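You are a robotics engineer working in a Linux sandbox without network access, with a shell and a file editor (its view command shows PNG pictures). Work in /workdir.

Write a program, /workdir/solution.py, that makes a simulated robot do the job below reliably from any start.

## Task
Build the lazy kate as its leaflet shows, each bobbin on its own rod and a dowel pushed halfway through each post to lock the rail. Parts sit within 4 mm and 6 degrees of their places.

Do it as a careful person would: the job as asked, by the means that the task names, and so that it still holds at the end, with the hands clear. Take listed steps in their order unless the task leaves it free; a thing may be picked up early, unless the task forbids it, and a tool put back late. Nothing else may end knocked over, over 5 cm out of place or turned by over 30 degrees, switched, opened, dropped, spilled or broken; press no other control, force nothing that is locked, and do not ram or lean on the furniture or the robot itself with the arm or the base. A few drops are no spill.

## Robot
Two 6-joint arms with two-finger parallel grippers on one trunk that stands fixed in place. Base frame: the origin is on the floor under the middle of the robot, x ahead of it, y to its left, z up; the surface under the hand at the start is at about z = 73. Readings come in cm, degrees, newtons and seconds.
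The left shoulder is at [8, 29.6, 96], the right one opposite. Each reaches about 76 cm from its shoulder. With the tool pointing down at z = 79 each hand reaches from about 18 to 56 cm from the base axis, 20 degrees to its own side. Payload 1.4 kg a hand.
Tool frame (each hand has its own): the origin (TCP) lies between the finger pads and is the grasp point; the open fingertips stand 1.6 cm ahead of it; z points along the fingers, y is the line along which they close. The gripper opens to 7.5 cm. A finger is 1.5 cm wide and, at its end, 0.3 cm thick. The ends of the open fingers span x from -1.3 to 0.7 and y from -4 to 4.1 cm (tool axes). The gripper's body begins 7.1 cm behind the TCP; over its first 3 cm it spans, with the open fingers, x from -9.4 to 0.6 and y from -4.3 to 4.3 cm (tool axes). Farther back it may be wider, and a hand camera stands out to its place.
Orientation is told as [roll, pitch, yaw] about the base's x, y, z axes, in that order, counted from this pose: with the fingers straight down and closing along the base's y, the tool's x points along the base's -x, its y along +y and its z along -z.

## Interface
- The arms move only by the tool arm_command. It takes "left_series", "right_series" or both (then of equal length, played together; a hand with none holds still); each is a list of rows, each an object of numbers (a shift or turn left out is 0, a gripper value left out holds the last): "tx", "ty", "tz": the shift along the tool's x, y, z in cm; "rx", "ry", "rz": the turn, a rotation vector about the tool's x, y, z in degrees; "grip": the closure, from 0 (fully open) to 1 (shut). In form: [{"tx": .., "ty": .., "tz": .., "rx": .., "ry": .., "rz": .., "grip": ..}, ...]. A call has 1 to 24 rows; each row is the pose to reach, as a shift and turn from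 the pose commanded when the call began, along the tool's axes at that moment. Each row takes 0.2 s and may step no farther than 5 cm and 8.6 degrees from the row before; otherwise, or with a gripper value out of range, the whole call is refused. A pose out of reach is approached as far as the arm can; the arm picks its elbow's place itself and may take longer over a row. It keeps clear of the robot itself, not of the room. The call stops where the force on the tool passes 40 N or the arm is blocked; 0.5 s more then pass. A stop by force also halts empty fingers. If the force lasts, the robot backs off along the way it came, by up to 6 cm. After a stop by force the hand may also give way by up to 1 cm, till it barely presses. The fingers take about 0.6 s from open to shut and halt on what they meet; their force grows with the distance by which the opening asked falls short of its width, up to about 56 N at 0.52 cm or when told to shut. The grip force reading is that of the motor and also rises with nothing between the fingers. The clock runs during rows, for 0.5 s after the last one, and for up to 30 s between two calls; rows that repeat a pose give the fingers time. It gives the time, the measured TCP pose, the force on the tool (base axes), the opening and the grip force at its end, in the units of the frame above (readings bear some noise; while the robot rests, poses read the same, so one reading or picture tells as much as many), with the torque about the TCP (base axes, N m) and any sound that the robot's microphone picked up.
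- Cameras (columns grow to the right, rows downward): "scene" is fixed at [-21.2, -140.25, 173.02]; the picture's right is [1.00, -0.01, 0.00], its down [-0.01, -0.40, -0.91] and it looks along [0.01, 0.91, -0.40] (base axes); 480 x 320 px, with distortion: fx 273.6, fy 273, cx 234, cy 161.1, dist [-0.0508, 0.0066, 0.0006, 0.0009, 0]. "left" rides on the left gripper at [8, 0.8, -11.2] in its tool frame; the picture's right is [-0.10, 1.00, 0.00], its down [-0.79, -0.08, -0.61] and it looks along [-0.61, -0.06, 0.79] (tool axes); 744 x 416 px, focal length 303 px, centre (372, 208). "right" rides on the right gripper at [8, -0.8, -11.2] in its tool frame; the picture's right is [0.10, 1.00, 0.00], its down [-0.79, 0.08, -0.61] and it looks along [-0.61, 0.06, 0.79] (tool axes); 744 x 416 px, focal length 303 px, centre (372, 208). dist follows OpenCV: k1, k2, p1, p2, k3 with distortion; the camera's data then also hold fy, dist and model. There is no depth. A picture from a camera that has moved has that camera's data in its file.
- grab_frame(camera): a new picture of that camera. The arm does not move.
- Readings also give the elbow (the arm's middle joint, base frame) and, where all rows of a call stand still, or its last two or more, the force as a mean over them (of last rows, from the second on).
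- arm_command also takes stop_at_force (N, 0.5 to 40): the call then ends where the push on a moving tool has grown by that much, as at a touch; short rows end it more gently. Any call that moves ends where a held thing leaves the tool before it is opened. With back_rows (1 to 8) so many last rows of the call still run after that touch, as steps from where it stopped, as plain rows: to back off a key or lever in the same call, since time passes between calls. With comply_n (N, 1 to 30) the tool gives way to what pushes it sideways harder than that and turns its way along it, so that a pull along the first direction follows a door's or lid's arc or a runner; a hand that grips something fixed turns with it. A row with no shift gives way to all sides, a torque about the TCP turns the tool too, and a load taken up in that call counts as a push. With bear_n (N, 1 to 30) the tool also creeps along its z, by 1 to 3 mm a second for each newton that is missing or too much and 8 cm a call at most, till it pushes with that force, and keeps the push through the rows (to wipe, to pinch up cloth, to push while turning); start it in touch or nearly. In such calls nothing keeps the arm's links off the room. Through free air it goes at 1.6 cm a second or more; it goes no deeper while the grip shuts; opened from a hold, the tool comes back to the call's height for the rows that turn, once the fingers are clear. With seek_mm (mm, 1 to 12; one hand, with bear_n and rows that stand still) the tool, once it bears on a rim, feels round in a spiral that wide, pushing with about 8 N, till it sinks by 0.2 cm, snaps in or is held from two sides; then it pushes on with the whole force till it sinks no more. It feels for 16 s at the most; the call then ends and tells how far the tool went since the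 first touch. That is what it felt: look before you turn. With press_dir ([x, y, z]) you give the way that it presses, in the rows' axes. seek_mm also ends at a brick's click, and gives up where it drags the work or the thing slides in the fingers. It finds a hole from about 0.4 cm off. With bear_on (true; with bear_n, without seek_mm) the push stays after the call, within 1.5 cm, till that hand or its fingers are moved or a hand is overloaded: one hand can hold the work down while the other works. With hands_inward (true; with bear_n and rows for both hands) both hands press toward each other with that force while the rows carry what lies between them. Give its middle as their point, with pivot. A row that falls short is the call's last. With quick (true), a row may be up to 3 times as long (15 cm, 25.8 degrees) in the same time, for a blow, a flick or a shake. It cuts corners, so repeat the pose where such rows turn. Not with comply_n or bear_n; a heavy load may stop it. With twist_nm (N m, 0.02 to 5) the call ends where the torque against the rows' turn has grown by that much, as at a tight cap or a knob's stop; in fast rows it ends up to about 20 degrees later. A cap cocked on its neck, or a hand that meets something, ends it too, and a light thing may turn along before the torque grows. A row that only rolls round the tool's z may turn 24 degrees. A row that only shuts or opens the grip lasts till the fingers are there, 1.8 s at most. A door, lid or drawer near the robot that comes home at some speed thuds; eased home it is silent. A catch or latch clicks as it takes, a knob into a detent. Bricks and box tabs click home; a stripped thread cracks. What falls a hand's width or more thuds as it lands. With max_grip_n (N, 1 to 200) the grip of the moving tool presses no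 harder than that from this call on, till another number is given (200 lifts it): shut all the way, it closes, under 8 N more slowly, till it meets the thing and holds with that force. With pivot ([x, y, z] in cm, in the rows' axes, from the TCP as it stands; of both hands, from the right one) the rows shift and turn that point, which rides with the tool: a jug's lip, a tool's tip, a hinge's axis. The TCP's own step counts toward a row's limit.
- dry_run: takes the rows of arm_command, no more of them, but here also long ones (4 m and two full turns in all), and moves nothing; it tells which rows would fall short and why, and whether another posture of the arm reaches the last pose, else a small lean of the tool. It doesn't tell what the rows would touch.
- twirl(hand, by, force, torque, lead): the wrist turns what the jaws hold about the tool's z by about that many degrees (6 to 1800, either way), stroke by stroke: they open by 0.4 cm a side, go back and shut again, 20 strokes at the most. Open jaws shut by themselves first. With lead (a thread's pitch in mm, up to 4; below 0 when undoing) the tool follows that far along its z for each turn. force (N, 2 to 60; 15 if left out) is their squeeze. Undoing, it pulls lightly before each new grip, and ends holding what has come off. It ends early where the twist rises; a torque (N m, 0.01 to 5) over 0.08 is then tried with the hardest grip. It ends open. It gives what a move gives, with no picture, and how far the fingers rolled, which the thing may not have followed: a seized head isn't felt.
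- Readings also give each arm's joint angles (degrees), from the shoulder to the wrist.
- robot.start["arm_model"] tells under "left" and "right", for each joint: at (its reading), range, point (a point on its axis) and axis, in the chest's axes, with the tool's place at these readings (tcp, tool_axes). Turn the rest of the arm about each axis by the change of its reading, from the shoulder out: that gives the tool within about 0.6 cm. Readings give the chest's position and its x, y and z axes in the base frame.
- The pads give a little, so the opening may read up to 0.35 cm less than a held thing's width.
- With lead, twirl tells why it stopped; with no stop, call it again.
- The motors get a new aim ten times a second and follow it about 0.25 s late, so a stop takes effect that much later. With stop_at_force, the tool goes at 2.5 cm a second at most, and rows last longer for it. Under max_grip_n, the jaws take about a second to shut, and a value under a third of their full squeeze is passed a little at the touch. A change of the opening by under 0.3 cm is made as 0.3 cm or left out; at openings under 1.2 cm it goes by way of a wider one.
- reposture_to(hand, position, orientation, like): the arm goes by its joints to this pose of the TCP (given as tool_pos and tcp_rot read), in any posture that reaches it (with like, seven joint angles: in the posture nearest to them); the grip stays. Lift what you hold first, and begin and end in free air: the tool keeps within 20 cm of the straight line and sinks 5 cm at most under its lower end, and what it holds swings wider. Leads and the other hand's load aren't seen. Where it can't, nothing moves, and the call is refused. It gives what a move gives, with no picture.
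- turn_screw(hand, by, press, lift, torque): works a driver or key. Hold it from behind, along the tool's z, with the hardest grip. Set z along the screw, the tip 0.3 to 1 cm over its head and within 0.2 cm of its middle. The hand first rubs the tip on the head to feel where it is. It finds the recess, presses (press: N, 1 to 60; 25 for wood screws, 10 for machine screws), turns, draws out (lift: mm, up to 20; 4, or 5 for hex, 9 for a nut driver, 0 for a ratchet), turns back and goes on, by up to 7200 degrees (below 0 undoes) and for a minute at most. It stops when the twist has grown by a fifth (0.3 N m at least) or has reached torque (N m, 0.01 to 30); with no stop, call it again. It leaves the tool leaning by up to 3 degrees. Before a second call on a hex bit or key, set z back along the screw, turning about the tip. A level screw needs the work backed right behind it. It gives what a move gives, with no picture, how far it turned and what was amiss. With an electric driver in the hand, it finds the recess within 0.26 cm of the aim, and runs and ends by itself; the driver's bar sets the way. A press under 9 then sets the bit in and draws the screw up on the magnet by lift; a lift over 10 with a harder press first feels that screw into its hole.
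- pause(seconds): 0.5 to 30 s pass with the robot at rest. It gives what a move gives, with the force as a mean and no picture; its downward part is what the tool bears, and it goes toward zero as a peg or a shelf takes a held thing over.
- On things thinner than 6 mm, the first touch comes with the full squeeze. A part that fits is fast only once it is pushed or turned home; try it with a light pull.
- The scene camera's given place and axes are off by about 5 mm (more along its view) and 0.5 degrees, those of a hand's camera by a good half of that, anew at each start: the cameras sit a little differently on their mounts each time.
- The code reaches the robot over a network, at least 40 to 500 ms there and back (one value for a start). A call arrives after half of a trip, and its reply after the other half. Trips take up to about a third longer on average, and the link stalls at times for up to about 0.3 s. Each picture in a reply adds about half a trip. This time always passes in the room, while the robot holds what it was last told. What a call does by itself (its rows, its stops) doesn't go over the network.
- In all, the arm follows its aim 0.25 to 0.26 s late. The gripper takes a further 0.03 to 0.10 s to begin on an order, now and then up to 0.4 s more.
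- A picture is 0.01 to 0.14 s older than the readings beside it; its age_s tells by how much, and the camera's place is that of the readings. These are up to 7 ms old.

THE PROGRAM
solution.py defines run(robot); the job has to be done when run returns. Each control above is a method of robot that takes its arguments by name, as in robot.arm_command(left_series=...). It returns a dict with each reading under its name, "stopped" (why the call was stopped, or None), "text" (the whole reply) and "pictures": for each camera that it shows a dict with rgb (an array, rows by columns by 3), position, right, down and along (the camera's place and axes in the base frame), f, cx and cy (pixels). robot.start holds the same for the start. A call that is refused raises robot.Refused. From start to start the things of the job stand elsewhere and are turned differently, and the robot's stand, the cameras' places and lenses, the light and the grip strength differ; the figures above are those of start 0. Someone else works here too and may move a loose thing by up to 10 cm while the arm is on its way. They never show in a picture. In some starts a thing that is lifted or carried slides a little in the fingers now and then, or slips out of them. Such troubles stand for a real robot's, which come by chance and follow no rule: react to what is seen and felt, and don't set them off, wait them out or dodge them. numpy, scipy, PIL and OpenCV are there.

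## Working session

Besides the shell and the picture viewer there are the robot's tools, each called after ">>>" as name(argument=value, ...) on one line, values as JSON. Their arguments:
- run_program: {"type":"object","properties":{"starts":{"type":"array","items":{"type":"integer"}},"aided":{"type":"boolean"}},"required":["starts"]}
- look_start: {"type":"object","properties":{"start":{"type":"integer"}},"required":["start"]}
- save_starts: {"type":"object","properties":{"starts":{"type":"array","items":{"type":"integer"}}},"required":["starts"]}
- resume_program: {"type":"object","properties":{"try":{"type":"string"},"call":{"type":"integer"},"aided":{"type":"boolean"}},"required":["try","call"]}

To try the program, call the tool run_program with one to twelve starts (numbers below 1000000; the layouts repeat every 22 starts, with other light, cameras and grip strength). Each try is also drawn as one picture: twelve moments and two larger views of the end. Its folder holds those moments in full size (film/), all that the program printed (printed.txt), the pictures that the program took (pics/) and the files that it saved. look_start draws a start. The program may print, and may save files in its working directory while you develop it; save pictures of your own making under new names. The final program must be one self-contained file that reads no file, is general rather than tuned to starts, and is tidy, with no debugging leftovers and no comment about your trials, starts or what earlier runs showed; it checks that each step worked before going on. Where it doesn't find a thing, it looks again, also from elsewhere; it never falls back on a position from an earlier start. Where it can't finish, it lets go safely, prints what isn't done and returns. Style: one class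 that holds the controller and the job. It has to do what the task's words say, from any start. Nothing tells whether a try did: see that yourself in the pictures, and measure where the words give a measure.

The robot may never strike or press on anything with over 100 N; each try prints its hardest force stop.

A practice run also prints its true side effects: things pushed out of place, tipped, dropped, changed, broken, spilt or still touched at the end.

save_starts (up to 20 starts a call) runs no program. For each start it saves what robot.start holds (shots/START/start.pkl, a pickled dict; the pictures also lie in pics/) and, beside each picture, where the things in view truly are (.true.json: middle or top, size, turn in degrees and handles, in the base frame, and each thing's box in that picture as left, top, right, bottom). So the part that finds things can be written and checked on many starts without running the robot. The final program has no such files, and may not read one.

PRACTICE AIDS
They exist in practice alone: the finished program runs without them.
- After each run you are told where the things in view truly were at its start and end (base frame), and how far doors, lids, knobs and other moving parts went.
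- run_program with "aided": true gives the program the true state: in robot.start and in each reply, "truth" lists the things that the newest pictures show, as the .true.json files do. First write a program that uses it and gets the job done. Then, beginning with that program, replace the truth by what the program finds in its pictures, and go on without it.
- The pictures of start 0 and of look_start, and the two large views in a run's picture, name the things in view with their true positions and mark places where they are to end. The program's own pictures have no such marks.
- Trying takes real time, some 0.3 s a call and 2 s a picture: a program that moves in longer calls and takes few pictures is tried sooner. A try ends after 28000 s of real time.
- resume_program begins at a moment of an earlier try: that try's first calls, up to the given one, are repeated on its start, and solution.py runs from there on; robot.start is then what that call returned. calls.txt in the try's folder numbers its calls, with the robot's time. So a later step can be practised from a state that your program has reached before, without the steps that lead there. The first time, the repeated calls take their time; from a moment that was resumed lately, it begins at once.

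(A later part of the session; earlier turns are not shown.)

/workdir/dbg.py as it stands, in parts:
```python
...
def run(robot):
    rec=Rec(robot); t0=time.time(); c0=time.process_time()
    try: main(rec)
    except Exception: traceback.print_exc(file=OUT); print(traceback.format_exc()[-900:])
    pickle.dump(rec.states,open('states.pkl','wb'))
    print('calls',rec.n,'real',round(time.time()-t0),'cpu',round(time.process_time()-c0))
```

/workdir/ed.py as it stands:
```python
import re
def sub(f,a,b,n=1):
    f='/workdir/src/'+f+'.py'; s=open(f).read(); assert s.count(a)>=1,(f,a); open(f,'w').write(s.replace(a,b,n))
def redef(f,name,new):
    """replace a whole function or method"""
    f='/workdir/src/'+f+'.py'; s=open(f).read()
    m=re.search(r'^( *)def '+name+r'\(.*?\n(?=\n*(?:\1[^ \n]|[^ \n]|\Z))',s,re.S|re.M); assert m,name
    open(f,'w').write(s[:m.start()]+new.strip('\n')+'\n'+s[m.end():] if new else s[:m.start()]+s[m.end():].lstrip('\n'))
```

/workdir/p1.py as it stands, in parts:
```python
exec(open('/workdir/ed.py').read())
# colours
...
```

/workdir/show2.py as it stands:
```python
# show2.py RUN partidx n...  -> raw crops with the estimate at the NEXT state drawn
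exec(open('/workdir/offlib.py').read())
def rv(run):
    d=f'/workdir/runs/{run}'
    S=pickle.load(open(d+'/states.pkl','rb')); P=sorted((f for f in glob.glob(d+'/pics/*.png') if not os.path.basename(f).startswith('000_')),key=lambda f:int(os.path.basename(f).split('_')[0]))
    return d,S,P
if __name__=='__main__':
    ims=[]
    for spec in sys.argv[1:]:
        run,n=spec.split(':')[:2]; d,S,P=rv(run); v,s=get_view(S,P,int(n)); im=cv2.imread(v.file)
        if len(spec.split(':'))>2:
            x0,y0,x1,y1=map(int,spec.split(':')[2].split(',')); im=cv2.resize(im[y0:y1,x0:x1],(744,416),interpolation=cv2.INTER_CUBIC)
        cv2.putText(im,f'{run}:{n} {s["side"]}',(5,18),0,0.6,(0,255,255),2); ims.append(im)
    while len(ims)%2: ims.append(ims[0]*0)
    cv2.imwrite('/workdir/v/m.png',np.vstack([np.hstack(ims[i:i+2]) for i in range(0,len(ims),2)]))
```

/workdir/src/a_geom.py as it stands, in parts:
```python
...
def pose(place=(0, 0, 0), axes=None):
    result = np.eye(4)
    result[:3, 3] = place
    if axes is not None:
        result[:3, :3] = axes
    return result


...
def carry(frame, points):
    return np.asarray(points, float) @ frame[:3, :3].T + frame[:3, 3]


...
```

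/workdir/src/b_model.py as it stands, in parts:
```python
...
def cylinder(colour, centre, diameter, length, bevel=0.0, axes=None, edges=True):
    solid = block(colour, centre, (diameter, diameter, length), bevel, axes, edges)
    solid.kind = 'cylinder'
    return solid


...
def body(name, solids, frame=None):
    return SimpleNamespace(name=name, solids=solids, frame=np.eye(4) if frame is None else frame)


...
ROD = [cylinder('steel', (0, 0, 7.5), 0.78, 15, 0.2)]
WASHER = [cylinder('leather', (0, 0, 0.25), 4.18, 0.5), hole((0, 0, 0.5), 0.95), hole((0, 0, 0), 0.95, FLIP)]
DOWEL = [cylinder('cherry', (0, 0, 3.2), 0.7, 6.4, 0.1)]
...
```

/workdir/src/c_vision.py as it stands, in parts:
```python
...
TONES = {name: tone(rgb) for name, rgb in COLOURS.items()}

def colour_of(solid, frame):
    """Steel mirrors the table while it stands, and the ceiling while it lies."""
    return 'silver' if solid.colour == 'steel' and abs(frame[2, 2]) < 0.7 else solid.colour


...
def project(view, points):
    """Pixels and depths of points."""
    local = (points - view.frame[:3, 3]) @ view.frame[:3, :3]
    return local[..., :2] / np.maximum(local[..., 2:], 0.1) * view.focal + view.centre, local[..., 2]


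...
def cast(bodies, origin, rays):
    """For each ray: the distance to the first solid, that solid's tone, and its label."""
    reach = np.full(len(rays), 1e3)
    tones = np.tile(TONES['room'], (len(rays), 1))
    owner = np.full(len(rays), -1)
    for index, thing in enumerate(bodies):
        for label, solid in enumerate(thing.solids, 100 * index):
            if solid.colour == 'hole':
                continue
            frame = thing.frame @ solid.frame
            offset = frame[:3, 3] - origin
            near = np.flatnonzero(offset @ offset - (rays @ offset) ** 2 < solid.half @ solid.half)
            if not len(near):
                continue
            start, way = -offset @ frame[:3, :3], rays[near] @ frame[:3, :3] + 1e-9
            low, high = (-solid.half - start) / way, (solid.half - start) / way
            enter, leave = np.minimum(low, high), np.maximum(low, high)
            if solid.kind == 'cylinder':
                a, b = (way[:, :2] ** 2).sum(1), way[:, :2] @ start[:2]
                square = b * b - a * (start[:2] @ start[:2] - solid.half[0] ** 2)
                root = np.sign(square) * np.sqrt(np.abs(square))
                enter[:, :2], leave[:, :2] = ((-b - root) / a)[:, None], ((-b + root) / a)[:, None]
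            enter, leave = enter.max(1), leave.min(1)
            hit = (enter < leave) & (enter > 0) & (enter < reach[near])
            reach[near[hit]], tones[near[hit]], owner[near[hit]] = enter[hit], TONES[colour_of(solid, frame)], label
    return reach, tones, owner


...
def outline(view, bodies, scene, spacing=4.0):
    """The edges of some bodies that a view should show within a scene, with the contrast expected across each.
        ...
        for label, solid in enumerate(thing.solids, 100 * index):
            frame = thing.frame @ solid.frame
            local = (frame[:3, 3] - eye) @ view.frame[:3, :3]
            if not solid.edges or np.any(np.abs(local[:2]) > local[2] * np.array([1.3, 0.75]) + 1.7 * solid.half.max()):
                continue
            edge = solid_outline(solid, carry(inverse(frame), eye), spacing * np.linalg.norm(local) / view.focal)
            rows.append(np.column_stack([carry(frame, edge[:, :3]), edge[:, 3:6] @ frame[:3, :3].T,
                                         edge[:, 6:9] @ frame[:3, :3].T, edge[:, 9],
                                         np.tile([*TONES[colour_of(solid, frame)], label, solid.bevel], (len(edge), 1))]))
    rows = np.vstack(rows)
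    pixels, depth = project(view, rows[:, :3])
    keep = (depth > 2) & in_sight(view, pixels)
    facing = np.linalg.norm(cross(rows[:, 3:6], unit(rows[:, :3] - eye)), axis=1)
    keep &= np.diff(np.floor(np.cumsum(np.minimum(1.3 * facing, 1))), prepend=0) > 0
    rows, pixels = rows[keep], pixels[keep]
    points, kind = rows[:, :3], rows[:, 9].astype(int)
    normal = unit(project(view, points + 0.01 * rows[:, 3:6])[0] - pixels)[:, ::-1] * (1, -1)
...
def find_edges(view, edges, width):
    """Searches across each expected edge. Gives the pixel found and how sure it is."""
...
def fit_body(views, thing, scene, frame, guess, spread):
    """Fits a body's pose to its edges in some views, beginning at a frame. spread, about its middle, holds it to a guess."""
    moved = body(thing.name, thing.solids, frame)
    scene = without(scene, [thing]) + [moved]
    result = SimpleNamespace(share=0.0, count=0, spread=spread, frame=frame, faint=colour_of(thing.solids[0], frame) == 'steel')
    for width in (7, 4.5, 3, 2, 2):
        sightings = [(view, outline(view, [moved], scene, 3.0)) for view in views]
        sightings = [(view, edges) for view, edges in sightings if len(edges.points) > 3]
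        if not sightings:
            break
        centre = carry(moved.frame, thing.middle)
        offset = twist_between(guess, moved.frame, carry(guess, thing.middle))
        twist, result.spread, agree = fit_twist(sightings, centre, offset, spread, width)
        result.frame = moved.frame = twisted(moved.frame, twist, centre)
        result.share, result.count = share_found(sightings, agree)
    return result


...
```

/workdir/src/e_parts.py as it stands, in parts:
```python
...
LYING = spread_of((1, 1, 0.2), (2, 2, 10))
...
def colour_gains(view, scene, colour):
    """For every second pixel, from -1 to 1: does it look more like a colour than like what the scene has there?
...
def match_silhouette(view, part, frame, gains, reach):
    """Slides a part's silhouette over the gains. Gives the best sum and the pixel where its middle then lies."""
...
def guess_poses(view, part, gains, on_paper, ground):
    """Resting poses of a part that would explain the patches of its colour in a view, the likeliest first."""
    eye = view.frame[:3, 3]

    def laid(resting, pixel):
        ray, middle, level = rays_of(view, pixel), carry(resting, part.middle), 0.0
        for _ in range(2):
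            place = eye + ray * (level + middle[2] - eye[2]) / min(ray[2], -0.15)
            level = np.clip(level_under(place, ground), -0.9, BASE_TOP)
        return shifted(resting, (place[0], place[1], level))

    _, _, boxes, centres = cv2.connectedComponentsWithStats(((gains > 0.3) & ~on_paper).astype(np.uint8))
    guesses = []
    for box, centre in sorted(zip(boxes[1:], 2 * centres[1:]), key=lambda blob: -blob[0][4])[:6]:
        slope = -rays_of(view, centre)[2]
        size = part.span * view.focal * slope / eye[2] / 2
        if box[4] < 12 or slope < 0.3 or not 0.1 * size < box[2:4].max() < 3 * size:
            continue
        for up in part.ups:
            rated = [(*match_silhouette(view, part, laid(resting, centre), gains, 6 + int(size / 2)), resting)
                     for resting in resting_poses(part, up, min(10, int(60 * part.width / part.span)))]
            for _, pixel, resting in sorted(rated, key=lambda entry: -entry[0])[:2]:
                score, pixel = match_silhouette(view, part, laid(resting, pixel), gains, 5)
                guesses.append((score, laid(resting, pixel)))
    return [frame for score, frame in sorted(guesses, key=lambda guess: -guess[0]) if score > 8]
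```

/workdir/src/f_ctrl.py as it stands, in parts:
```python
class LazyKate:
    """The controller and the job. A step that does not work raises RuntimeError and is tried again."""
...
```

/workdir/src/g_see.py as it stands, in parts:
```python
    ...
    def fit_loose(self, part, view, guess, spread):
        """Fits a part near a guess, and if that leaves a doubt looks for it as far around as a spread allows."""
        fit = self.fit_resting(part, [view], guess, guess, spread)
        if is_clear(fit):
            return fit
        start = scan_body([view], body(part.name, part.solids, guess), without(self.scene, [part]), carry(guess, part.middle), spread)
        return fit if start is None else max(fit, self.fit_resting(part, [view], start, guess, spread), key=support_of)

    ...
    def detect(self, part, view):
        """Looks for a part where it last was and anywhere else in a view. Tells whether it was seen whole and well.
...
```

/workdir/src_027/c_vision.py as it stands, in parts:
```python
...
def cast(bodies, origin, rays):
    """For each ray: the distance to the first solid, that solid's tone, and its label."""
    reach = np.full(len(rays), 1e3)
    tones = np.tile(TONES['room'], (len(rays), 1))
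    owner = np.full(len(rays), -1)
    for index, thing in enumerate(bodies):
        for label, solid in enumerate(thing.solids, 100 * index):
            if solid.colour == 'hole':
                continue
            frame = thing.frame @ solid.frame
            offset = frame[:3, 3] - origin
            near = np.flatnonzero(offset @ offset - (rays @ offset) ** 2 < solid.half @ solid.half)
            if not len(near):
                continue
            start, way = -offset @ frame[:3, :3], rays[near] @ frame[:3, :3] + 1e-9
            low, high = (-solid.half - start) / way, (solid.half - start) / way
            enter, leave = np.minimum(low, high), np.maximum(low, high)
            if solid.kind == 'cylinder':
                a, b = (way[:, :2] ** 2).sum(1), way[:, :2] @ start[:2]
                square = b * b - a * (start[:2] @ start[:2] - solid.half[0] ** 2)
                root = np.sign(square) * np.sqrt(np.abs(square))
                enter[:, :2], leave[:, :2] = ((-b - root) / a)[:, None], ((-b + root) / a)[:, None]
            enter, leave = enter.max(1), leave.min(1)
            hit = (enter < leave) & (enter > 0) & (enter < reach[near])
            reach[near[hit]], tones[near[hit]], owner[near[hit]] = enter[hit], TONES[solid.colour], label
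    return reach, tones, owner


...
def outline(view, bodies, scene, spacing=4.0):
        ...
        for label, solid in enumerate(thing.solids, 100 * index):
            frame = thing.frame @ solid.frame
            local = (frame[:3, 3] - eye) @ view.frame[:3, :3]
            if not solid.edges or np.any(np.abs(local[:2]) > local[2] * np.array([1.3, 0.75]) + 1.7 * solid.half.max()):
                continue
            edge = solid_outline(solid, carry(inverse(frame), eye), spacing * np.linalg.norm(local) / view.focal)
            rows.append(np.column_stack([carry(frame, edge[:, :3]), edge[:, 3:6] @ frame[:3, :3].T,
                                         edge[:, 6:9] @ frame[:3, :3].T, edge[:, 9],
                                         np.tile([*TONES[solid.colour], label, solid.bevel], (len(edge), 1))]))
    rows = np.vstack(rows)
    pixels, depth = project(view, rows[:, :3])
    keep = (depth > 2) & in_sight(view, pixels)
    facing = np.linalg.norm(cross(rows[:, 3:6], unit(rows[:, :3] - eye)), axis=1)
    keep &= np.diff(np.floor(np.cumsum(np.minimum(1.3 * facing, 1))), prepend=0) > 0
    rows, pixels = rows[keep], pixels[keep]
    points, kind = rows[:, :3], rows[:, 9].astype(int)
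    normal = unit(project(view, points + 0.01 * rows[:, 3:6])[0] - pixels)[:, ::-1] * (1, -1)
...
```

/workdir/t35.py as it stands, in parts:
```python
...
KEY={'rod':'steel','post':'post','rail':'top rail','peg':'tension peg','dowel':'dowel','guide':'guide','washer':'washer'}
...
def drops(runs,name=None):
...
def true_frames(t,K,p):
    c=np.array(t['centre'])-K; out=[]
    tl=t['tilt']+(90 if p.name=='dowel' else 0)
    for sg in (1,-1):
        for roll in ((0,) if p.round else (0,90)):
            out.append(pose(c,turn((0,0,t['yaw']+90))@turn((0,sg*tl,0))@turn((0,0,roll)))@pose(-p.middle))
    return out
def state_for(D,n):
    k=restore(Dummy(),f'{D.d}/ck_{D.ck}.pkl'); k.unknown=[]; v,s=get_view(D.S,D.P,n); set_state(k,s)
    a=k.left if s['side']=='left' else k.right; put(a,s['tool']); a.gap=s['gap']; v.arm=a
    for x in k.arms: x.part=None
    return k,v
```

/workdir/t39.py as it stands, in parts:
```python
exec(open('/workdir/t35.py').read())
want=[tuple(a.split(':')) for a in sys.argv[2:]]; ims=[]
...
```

View /workdir/v/m.png

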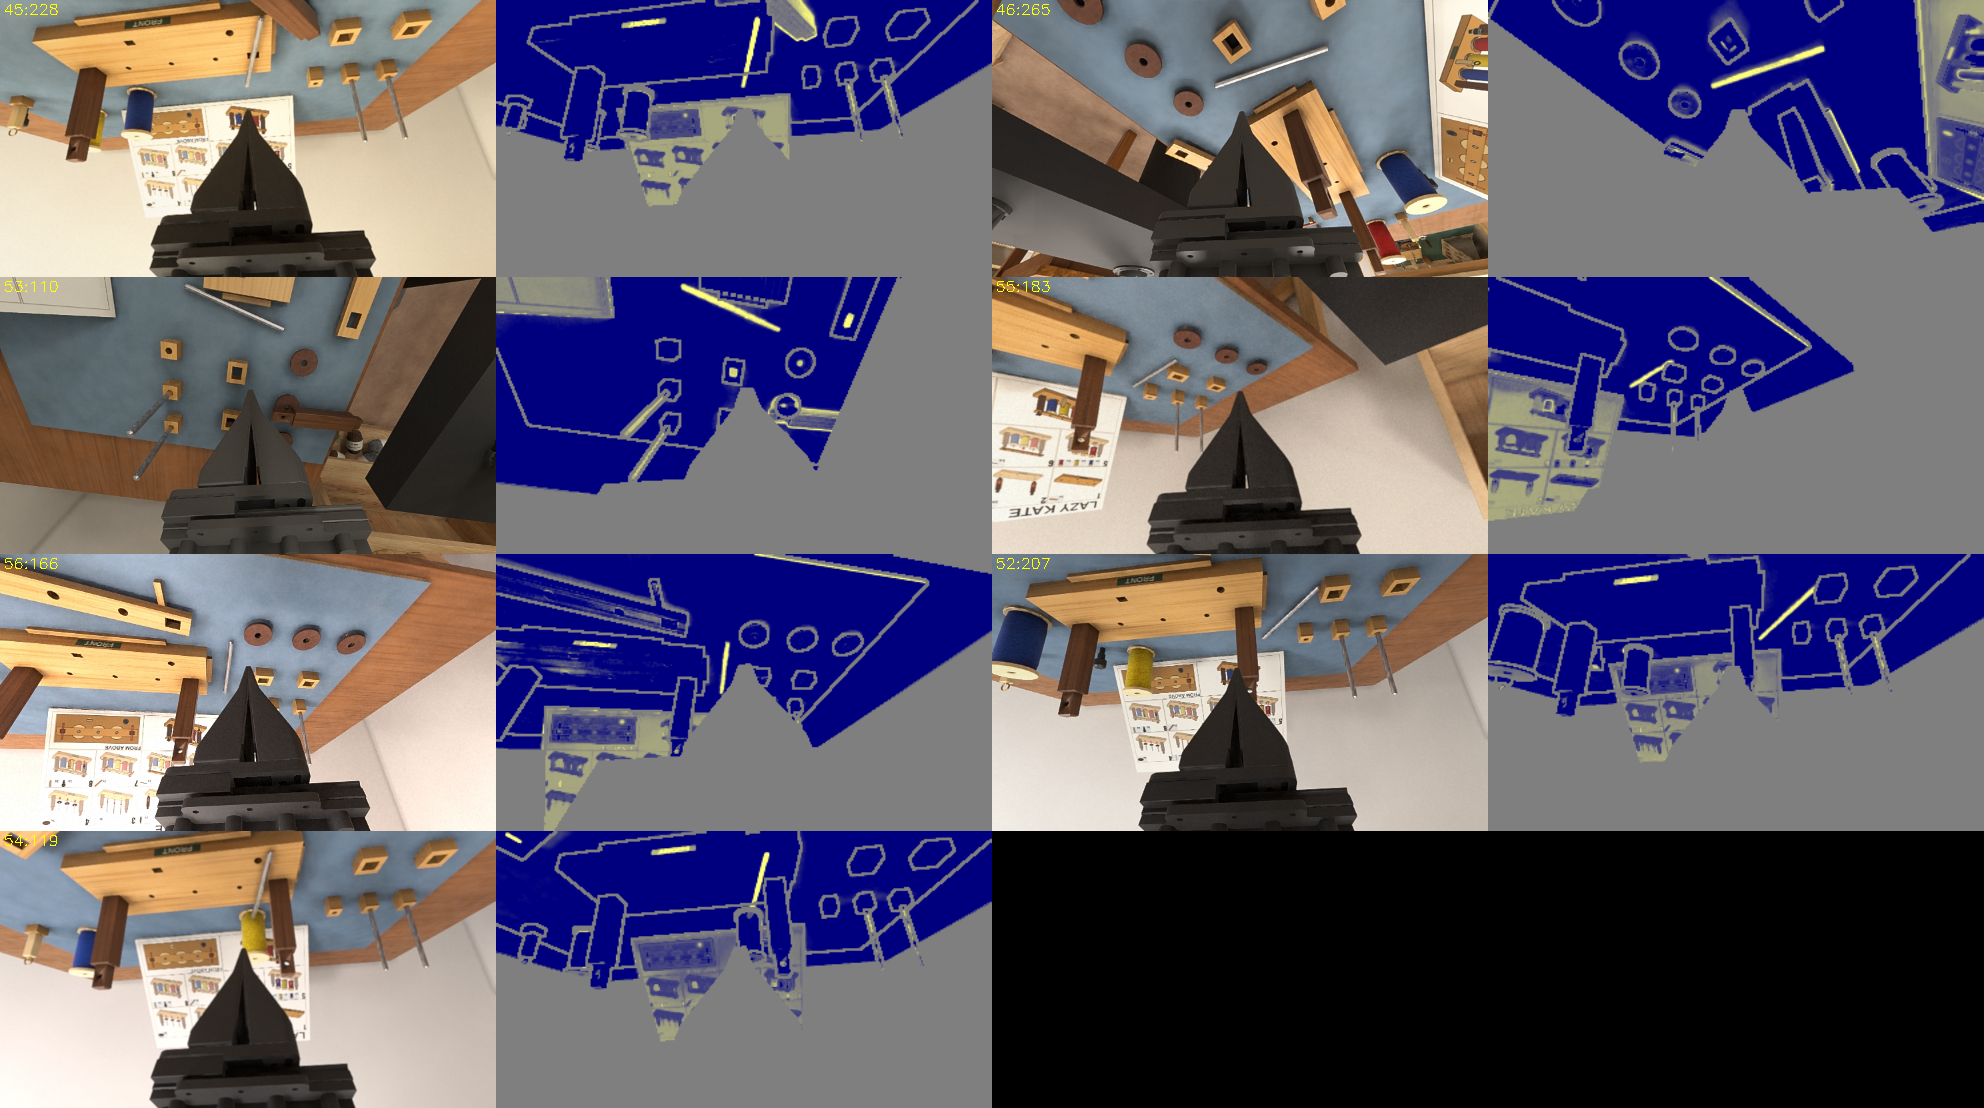

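```bash
cd /workdir && cat > t40.py <<'E'
exec(open('/workdir/t35.py').read())
want=[tuple(a.split(':')) for a in sys.argv[2:]]
DD=list(drops(['027'],sys.argv[1]))
LazyKate.note=lambda s,*a:print('  ',*a)
for r,n in want:
    n=int(n); D=next(D for D in DD if D.run.endswith(r) and D.n0<n<=D.n1)
    k,v=state_for(D,n); p=k.parts[D.idx]; p.found=False; p.frame=p.rest=pose((0,0,60))
    s=next(s for s in D.S if s['n']==n)
    T=[t for t in s['truth'] if KEY[p.name] in t['name'] and min([np.linalg.norm(carry(q.frame,q.middle)+D.K-t['centre']) for q in k.parts if q.found])>1]
    print(r,n,[(np.array(t['centre'])-D.K,t['tilt'],t['yaw']) for t in T])
    g,op=colour_gains(v,k.scene,p.colour.replace('steel','silver'))
    print('  guesses',[carry(f,p.middle) for f in guess_poses(v,p,g,op,[k.board,k.base,k.table])][:7])
    for t in T:
        for f in true_frames(t,D.K,p)[:1]:
            fit=k.fit_loose(p,v,f,LYING); print('  true fit',round(fit.share,2),fit.count,match_silhouette(v,p,fit.frame,g,1)[0])
    print(k.detect(p,v))
E
python t40.py rod 45:228 46:265 53:110 55:183 56:166 52:207 54:119 2>&1 | cut -c1-220
```

```text
45 228 [(array([ 1.6, 12.6,  2.8]), 90, -102.0)]
  guesses [array([-6.38, 17.99,  0.39]), array([-6.34, 18.31,  0.39]), array([-5.95, 19.4 ,  0.39]), array([-5.76, 19.59,  0.39]), array([-1.36, 13.31,  2.79]), array([-1.11, 13.29,  2.79]), array([24.12, 37.65,  0.39])]
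  true fit 0.65 80 124.72838592529297
   detect rod  0.0 0 -0.0 True 6.0 [ 0.   0.  67.5] [0. 0. 0.]
   detect rod  0.43 82 -14.4 True 1.07 [-1.24 13.15  2.76] [0.02 0.1  0.29]
   detect rod  0.49 83 -8.8 True 1.05 [-0.92 13.08  2.76] [-0.01 -0.03  3.17]
   detect rod  0.0 0 -0.0 True 6.0 [24.12 37.65  0.39] [0. 0. 0.]
   detect rod  0.0 0 -0.0 True 6.0 [25.11 47.39 -0.51] [0. 0. 0.]
   detect rod  0.0 0 -0.0 True 6.0 [26.7  48.3  -0.51] [0. 0. 0.]
   detect rod  0.0 0 -0.0 True 6.0 [24.91 37.98  0.39] [0. 0. 0.]
   detect rod tilted 0.54 72 -16.3 True 3.13 [ 0.11 12.77  3.51] [-25.66  15.11   3.23]
   detect rod tilted 0.48 84 -24.2 True 0.9 [-1.35 13.14  2.97] [19.32 -7.68  3.09]
   detect rod tilted 0.0 0 -2.0 True 6.0 [24.12 37.65  0.39] [0. 0. 0.]
False
46 265 [(array([ 1.7, 20.6,  0.4]), 90, -106.0)]
  guesses [array([ 1.78, 20.58,  0.39]), array([ 1.64, 20.68,  0.39]), array([ 6.19, -1.77,  0.39]), array([ 26.9 , -36.2 ,   0.39]), array([ 27.43, -36.61,   0.39]), array([ 6.19, -0.9 ,  0.39])]
  true fit 0.54 111 256.3109436035156
   detect rod  0.0 0 -0.0 True 6.0 [ 0.   0.  67.5] [0. 0. 0.]
   detect rod  0.54 111 -6.6 True 2.42 [ 1.61 20.4   0.12] [ 0.01  0.03 -1.08]
   detect rod  0.54 111 -6.7 True 2.42 [ 1.61 20.4   0.12] [0.02 0.07 1.9 ]
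   detect rod  0.88 34 8.0 True 2.62 [ 6.09 -1.63  0.4 ] [-1.08 -0.    0.06]
   detect rod  0.8 10 1.2 True 6.0 [ 26.68 -35.79   0.32] [-0.46 -0.24  1.42]
   detect rod  0.9 10 1.6 True 6.0 [ 26.81 -36.09   0.29] [-0.82 -0.44 -1.42]
   detect rod  0.81 36 6.2 True 2.89 [ 6.09 -0.4   0.38] [-0.82 -0.   -3.02]
   detect rod tilted 0.5 115 -29.1 True 2.71 [ 1.79 20.72  0.92] [26.17 -0.49 -6.04]
   detect rod tilted 0.65 111 -12.1 True 2.44 [ 1.69 20.55  0.34] [17.25 -5.9   3.2 ]
   detect rod tilted 0.73 45 -2.3 True 3.71 [5.98 0.75 2.04] [0.41 0.16 0.13]
False
53 110 [(array([ 1.2, 17.2,  0.4]), 90, -103.0)]
  guesses [array([ 1.34, 17.16,  0.39]), array([ 1.14, 17.3 ,  0.39]), array([-19.65,  30.85,   0.39]), array([-19.85,  30.84,   0.39]), array([-20.75,  31.42,  -0.51]), array([-20.85,  31.15,  -0.51]), array([15.52, 37.
  true fit 0.52 97 259.3639221191406
   detect rod  0.0 0 -0.0 True 6.0 [ 0.   0.  67.5] [0. 0. 0.]
   detect rod  0.42 97 -17.9 True 3.41 [ 1.25 17.41  0.26] [ 0.13  0.46 -1.28]
   detect rod  0.42 97 -17.8 True 3.4 [ 1.24 17.42  0.26] [0.11 0.41 1.71]
   detect rod  0.49 37 -4.2 True 0.28 [-19.65  30.78   0.39] [-0.   -0.   -0.31]
   detect rod  0.5 38 -3.8 True 0.44 [-19.84  30.77   0.39] [-0.    0.01 -0.33]
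   detect rod  0.89 19 5.4 False 2.62 [-20.76  34.28  -0.43] [0.05 0.14 4.61]
   detect rod  0.06 17 -9.3 True 2.2 [-20.88  31.38  -0.5 ] [ 0.01 -0.06  2.84]
   detect rod  0.57 7 -0.4 True 0.44 [15.46 36.79  0.38] [-0.1   0.08 -1.19]
   detect rod tilted 0.39 99 -36.3 True 3.5 [ 1.29 17.39  0.87] [-15.81  10.53  -0.08]
   detect rod tilted 0.39 97 -35.8 True 3.26 [ 1.09 17.44  0.58] [-22.52   5.03   1.54]
   detect rod tilted 0.41 44 -16.6 True -0.01 [-18.9   30.24   1.67] [ 0.02 -0.09 -0.39]
False
55 183 [(array([ 4.2, 22.5,  0.4]), 90, 77.0)]
  guesses [array([ 4.44, 22.72,  0.39]), array([ 4.59, 22.51,  0.39]), array([-20.15,  22.52,  -0.51])]
  true fit 0.54 63 55.496986389160156
   detect rod  0.0 0 -0.0 True 6.0 [ 0.   0.  67.5] [0. 0. 0.]
   detect rod  0.56 63 -3.5 True 5.32 [ 4.61 22.73  0.38] [ 0.1   0.44 -0.9 ]
   detect rod  0.55 62 -3.8 True 5.35 [ 4.63 22.74  0.38] [0.09 0.37 2.1 ]
   detect rod  0.53 59 -4.6 False 6.0 [-20.19  22.97  -0.5 ] [ 0.12 -0.    2.96]
   detect rod tilted 0.54 63 -14.6 True 5.15 [ 4.45 22.68  0.47] [22.85 -4.41 -0.84]
   detect rod tilted 0.56 63 -13.6 True 5.18 [ 4.48 22.69  0.45] [-16.52   4.69   2.32]
   detect rod tilted 0.51 59 -15.7 True 6.0 [-20.61  22.25   0.18] [ 0.74 -0.05  3.27]
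False
56 166 [(array([-0.1, 19.2,  0.4]), 90, -90.0), (array([ 5.6, 12.6,  6.8]), 26, -100.0)]
  guesses [array([-0.21, 19.35,  0.39]), array([ 1.01, 19.44,  0.39]), array([-21.92,  28.62,  -0.51]), array([-22.28,  28.58,  -0.51])]
  true fit 0.56 70 62.651893615722656
  true fit 0.0 0 -199.24838256835938
   detect rod  0.0 0 -0.0 True 6.0 [ 0.   0.  67.5] [0. 0. 0.]
   detect rod  0.57 70 -3.5 True 2.44 [ 0.16 19.15  0.37] [ 0.    1.03 -0.11]
   detect rod  0.57 70 -3.5 True 2.49 [ 0.24 19.15  0.32] [-0.    0.99 -3.11]
   detect rod  0.0 0 -0.0 True 6.0 [-21.92  28.62  -0.51] [0. 0. 0.]
   detect rod  0.0 0 -0.0 False 6.0 [-22.28  28.58  -0.51] [0. 0. 0.]
   detect rod tilted 0.56 70 -14.8 True 2.41 [ 0.1  19.15  0.4 ] [13.57  1.12 -0.11]
   detect rod tilted 0.52 66 -16.8 True 2.54 [ 0.3  19.14  0.6 ] [35.46  4.31 -3.97]
   detect rod tilted 0.0 0 -2.0 True 6.0 [-22.15  28.31   0.19] [0. 0. 0.]
False
52 207 [(array([ 6.1, 20.1,  0.4]), 90, -122.0)]
  guesses [array([ 5.75, 20.45,  0.39]), array([ 5.75, 20.45,  0.39]), array([24.03, 46.4 , -0.51]), array([25.65, 47.63, -0.51])]
  true fit 0.52 81 98.74311828613281
   detect rod  0.0 0 -0.0 True 6.0 [ 0.   0.  67.5] [0. 0. 0.]
   detect rod  0.52 80 -6.9 True 6.0 [ 6.23 20.33  0.43] [-0.33 -0.52 -3.15]
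   detect rod  0.52 77 -6.3 True 6.0 [ 6.07 20.47  0.4 ] [0.02 0.03 0.5 ]
   detect rod  0.0 0 -0.0 True 6.0 [24.03 46.4  -0.51] [0. 0. 0.]
   detect rod  0.0 0 -0.0 True 6.0 [25.65 47.63 -0.51] [0. 0. 0.]
   detect rod tilted 0.49 84 -23.2 True 6.0 [ 5.66 20.15  0.91] [-16.2   10.24  -2.09]
   detect rod tilted 0.49 84 -23.2 True 6.0 [ 5.39 20.14  1.07] [-15.63  10.3    0.75]
   detect rod tilted 0.0 0 -2.0 True 6.0 [22.27 45.2   0.36] [0. 0. 0.]
False
54 119 [(array([ 2.2, 10.1,  2.8]), 90, -102.0)]
  guesses [array([23.4 , 38.41,  0.39]), array([22.72, 38.39,  0.39])]
  true fit 0.76 79 71.88666534423828
   detect rod  0.0 0 -0.0 True 6.0 [ 0.   0.  67.5] [0. 0. 0.]
   detect rod  0.0 0 -0.0 True 6.0 [23.4  38.41  0.39] [0. 0. 0.]
   detect rod  0.0 0 -0.0 True 6.0 [22.72 38.39  0.39] [0. 0. 0.]
   detect rod tilted 0.0 0 -2.0 True 6.0 [23.4  38.41  0.39] [0. 0. 0.]
   detect rod tilted 0.0 0 -2.0 True 6.0 [22.72 38.39  0.39] [0. 0. 0.]
False
```

```bash
cd /workdir && cat > t41.py <<'E'
exec(open('/workdir/t35.py').read())
want=[tuple(a.split(':')) for a in sys.argv[2:]]; ims=[]
DD=list(drops(['027'],sys.argv[1]))
LazyKate.note=lambda s,*a:0
for r,n in want:
    n=int(n); D=next(D for D in DD if D.run.endswith(r) and D.n0<n<=D.n1)
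    k,v=state_for(D,n); p=k.parts[D.idx]; p.found=False; p.frame=p.rest=pose((0,0,60))
    s=next(s for s in D.S if s['n']==n)
    T=[t for t in s['truth'] if KEY[p.name] in t['name'] and min([np.linalg.norm(carry(q.frame,q.middle)+D.K-t['centre']) for q in k.parts if q.found])>1]
    f=true_frames(T[0],D.K,p)[0]; fit=k.fit_loose(p,v,f,LYING)
    b=body('',p.solids,fit.frame); e=outline(v,[b],k.scene+[b],3.0); px,sure=find_edges(v,e,3)
    c=project(v,carry(fit.frame,p.middle))[0]; x0,y0=int(c[0])-30,int(c[1])-30; x0=max(x0,0); y0=max(y0,0)
    im=cv2.resize(cv2.imread(v.file)[y0:y0+60,x0:x0+60],None,fx=7,fy=7,interpolation=cv2.INTER_NEAREST)
    for q in project(v,e.points)[0]: cv2.circle(im,tuple(((q-(x0,y0)+.5)*7).astype(int)),2,(0,255,0),-1)
    for q,s_ in zip(px,sure): cv2.circle(im,tuple(((q-(x0,y0)+.5)*7).astype(int)),2,(0,0,255) if s_>.3 else (255,0,255),-1)
    ims.append(im)
while len(ims)%4: ims.append(ims[0]*0)
cv2.imwrite('v/m.png',np.vstack([np.hstack(ims[i:i+4]) for i in range(0,len(ims),4)]))
E
python t41.py rod 45:228 46:265 53:110 55:183 56:166 52:207 54:119 2>&1 | cut -c1-220
```

```text
(no output)
```

View /workdir/v/m.png

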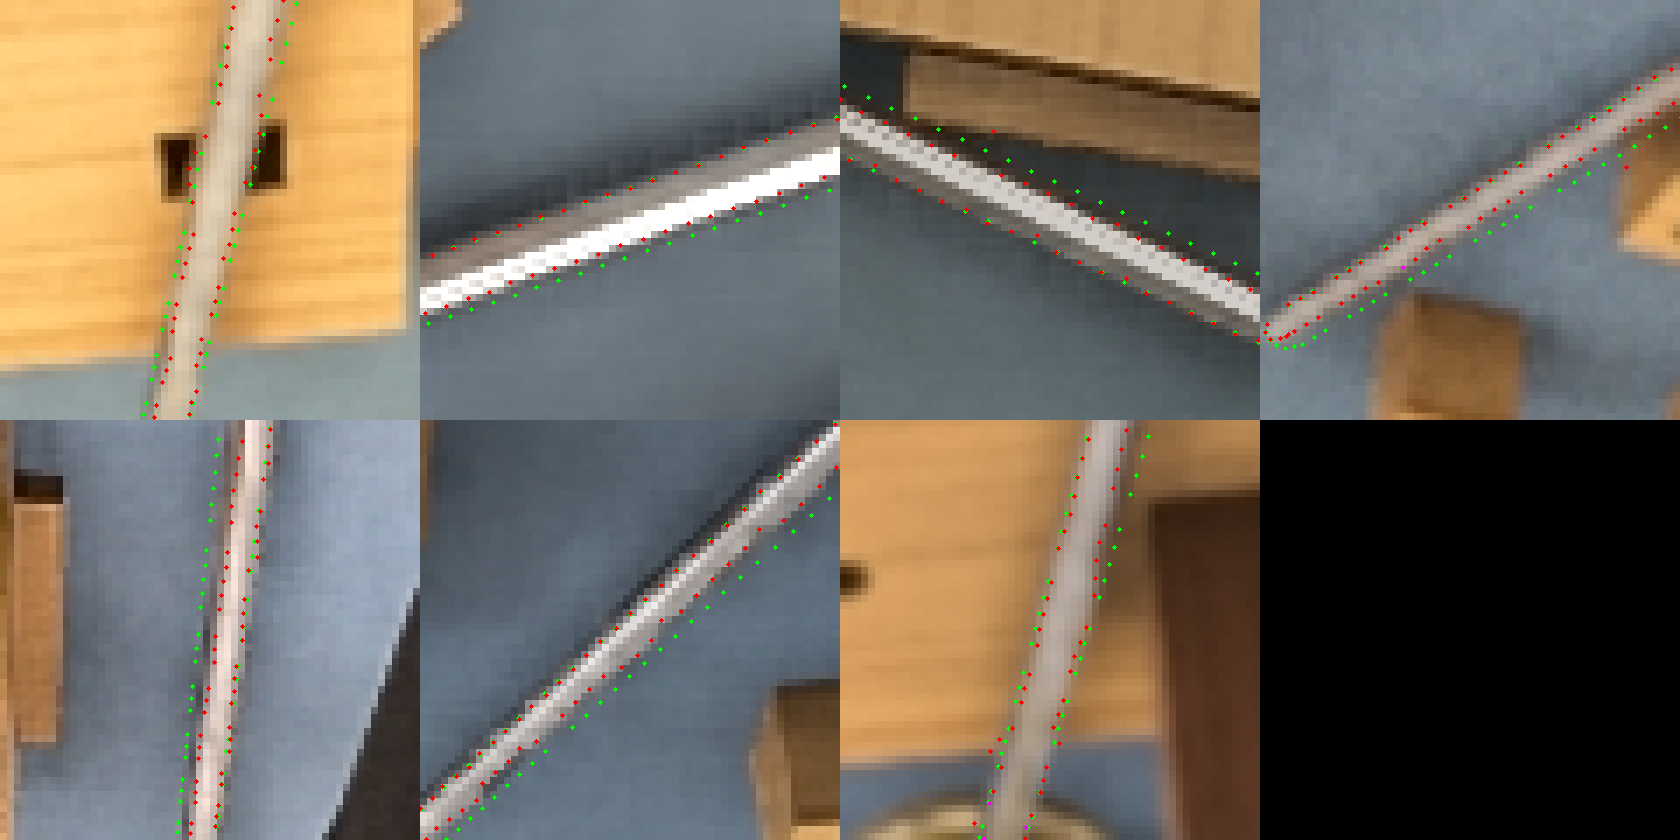

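```bash
cd /workdir && cat > /tmp/e1.py <<'E'
exec(open('/workdir/ed.py').read())
redef('c_vision','colour_of','''
def as_seen(solid, frame):
    """A solid as it looks in a body's pose. Of a rod that lies, only the band that mirrors the ceiling stands out."""
    return GLEAM if solid.colour == 'steel' and abs(frame[2, 2]) < 0.7 else solid
''')
sub('b_model',"WASHER = [","GLEAM = cylinder('silver', (0, 0, 7.5), 0.54, 15, 0.1)\nWASHER = [")
sub('c_vision',"""                continue
            frame = thing.frame @ solid.frame
            offset =""","""                continue
            solid, frame = as_seen(solid, thing.frame), thing.frame @ solid.frame
            offset =""")
sub('c_vision',"TONES[colour_of(solid, frame)], label\n","TONES[solid.colour], label\n")
sub('c_vision',"""            frame = thing.frame @ solid.frame
            local = (frame""","""            solid, frame = as_seen(solid, thing.frame), thing.frame @ solid.frame
            local = (frame""")
sub('c_vision',"[*TONES[colour_of(solid, frame)], label","[*TONES[solid.colour], label")
sub('c_vision',"faint=colour_of(thing.solids[0], frame) == 'steel'","faint=as_seen(thing.solids[0], frame).colour == 'steel'")
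E
python /tmp/e1.py; python t40.py rod 45:228 46:265 53:110 55:183 56:166 52:207 54:119 2>&1 | grep -v "0.0 0 -" | cut -c1-170
```

```text
45 228 [(array([ 1.6, 12.6,  2.8]), 90, -102.0)]
  guesses [array([-6.38, 17.99,  0.39]), array([-6.34, 18.31,  0.39]), array([-5.95, 19.4 ,  0.39]), array([-5.76, 19.59,  0.39]), array([-1.36, 13.31,  2.79]), array([-1
  true fit 0.9 82 116.8416748046875
   detect rod  0.77 86 13.0 True 1.08 [-0.33 13.04  2.87] [-0.2  -0.91 -0.26]
   detect rod  0.74 85 11.1 True 1.08 [-0.43 13.07  2.85] [-0.14 -0.61  2.8 ]
   detect rod tilted 0.76 88 -0.1 True 0.36 [-1.32 13.18  3.15] [-1.85 -8.67 -2.04]
   detect rod tilted 0.75 88 -1.1 True 0.4 [-1.27 13.19  3.09] [-2.02 -7.84  1.1 ]
False
46 265 [(array([ 1.7, 20.6,  0.4]), 90, -106.0)]
  guesses [array([ 1.78, 20.58,  0.39]), array([ 1.64, 20.68,  0.39]), array([ 6.19, -1.77,  0.39]), array([ 26.9 , -36.2 ,   0.39]), array([ 27.43, -36.61,   0.39]), arr
  true fit 0.92 115 276.4507751464844
   detect rod  0.93 115 38.0 True 2.23 [ 1.52 20.75  0.62] [ 0.01 -0.02 -1.08]
   detect rod  0.92 115 37.0 True 2.22 [ 1.52 20.75  0.62] [0.01 0.03 1.95]
   detect rod  0.73 45 4.0 True 2.51 [ 6.21 -1.64  0.41] [-1.32 -0.   -0.01]
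   detect rod  0.75 12 1.1 True 6.0 [ 26.6  -35.91   0.33] [-0.42 -0.22  1.21]
   detect rod  0.69 13 0.2 True 6.0 [ 26.83 -36.34   0.32] [-0.59 -0.32 -1.52]
   detect rod  0.7 47 1.9 True 2.56 [ 6.2  -1.43  0.46] [-1.91 -0.01 -3.08]
True
53 110 [(array([ 1.2, 17.2,  0.4]), 90, -103.0)]
  guesses [array([ 1.34, 17.16,  0.39]), array([ 1.14, 17.3 ,  0.39]), array([-19.65,  30.85,   0.39]), array([-19.85,  30.84,   0.39]), array([-20.75,  31.42,  -0.51]), 
  true fit 0.79 97 249.16207885742188
   detect rod  0.75 97 14.7 True 3.59 [ 1.36 17.28  0.4 ] [ 0.01  0.03 -1.15]
   detect rod  0.74 97 13.7 True 3.59 [ 1.36 17.28  0.4 ] [0.01 0.08 1.85]
   detect rod  0.51 39 -3.4 True 0.25 [-19.64  30.65   0.39] [-0.    0.01 -0.37]
   detect rod  0.46 39 -5.4 True 0.41 [-19.84  30.65   0.39] [-0.    0.01 -0.41]
   detect rod  0.0 2 -1.2 True 1.73 [-20.76  31.51  -0.51] [ 0.    0.03 -1.3 ]
   detect rod  0.33 3 -0.9 True 1.8 [-20.84  31.03  -0.51] [-0.01  0.06 -3.34]
   detect rod  0.57 7 -0.4 True 0.48 [15.48 36.82  0.38] [-0.09  0.07 -1.15]
   detect rod tilted 0.75 99 -1.3 True 3.66 [ 1.42 17.27  0.39] [ 3.2   5.66 -1.09]
   detect rod tilted 0.77 99 0.7 True 3.48 [ 1.23 17.3   0.73] [1.19 4.27 1.9 ]
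   detect rod tilted 0.43 46 -16.0 True -0.01 [-18.85  30.08   1.73] [-0.02  0.41 -0.15]
False
55 183 [(array([ 4.2, 22.5,  0.4]), 90, 77.0)]
  guesses [array([ 4.44, 22.72,  0.39]), array([ 4.59, 22.51,  0.39]), array([-20.15,  22.52,  -0.51])]
  true fit 0.98 63 52.45661163330078
   detect rod  0.98 63 23.4 True 5.24 [ 4.54 22.61  0.31] [ 0.11  0.5  -0.93]
   detect rod  0.98 63 23.5 True 5.25 [ 4.55 22.61  0.31] [0.11 0.48 2.06]
   detect rod  0.53 19 -1.4 False 6.0 [-19.94  22.5   -0.51] [ 0.03 -0.   -1.04]
True
56 166 [(array([-0.1, 19.2,  0.4]), 90, -90.0), (array([ 5.6, 12.6,  6.8]), 26, -100.0)]
  guesses [array([-0.21, 19.35,  0.39]), array([ 1.01, 19.44,  0.39]), array([-21.92,  28.62,  -0.51]), array([-22.28,  28.58,  -0.51])]
  true fit 0.96 71 71.83845520019531
   detect rod  0.96 71 24.7 True 2.32 [ 0.16 19.3   0.33] [ 0.    0.44 -0.4 ]
   detect rod  0.89 71 20.4 True 2.67 [ 0.69 19.3   0.3 ] [-0.01 -0.03 -3.48]
True
52 207 [(array([ 6.1, 20.1,  0.4]), 90, -122.0)]
  guesses [array([ 5.75, 20.45,  0.39]), array([ 5.75, 20.45,  0.39]), array([24.03, 46.4 , -0.51]), array([25.65, 47.63, -0.51])]
  true fit 0.96 82 108.84076690673828
   detect rod  0.93 82 26.6 True 6.0 [ 6.24 20.19  0.36] [-0.09 -0.13 -2.7 ]
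   detect rod  0.93 82 26.5 True 6.0 [ 6.24 20.2   0.35] [-0.11 -0.17  0.27]
True
54 119 [(array([ 2.2, 10.1,  2.8]), 90, -102.0)]
  guesses [array([23.4 , 38.41,  0.39]), array([22.72, 38.39,  0.39])]
  true fit 0.81 80 83.990234375
False
```

```bash
cd /workdir && cat t16.py; cat off.py | head -40
```

```text
# kinematic dry run of the whole job: no vision, arms follow exactly
exec(open('/workdir/offlib.py').read())
class K(LazyKate):
    def play(s,arm,postures,rest=1,**o):
        s.rows+=len(postures); s.calls+=1
        J=np.array(postures); sl=joint_room(arm.linkage,J).min()
        if sl<0: s.log.append(f'LIMIT {arm.side} {sl:.0f} {s.cur.name}')
        put(arm,tool_at(arm,postures[-1]))
    def command(s,arm,rows,**o):
        if 'grip' in rows[0]:
            g=(1-rows[0]['grip'])*7.5; arm.gap=g if g>0.01 else s.w
    def look(s,arm): s.looks+=1; arm.view=SimpleNamespace(arm=arm,frame=arm.tool@arm.camera); return arm.view
    def audit(s,*a): pass
    def track_held(s,*a): return True
    def sight(s,*a): return True
    def sight_hosts(s,part,views,steady=False):
        for h in part.hosts: h.doubt=spread_of((0.01,0.01,0.01),0.01) if len(views)>2 else h.spread
    def sight_seated(s,part,views): part.doubt=spread_of(.01,.01); return SimpleNamespace(share=1,count=100,faint=False)
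    def take(s,part,plan): s.w=plan.width; return LazyKate.take(s,part,plan)
    def note(s,*a):
        if a[0]=="STEP": s.cur=s.nxt or s.cur
        if a[0]=="PLAN" and ("bobbin" in a[1] or "washer" in a[1]) and not any(x.part for x in s.arms): s.log.append(f"{a[1][:3]} z{a[5][2]:.1f} t{np.degrees(np.arccos(-a[7][2])):.0f} d{a[9]}")
        if a[0]=='TROUBLE' or (a[0]=='route' and (a[2]>30 or a[3]>45)): s.log.append(f'{s.cur.name} {a}')
    def save(s,p): s.nxt=p
    def truth(s,p): return ''
for n in map(int,sys.argv[1:]):
    k=layout(n); k.__class__=K; k.rows=k.calls=k.looks=0; k.log=[]; t0=time.process_time(); k.cur=k.parts[0]
    for a in k.arms: k.park(a)
    k.build(); print(n,'rows',k.rows,'calls',k.calls,'looks',k.looks,'cpu %.0f'%(time.process_time()-t0),*k.log,sep=' | ')
import glob,sys,pickle,time,os,types
os.chdir('/tmp')
for _f in sorted(glob.glob('/workdir/src/[a-y]_*.py')): pass
exec(compile(''.join(open(f).read() for f in sorted(glob.glob('/workdir/src/[a-y]_*.py'))),'src','exec'))
exec(open('/workdir/dbg.py').read())
os.chdir('/workdir')
class Dummy: start={}; n=0
LazyKate.note=lambda s,*a:print(*a)
```

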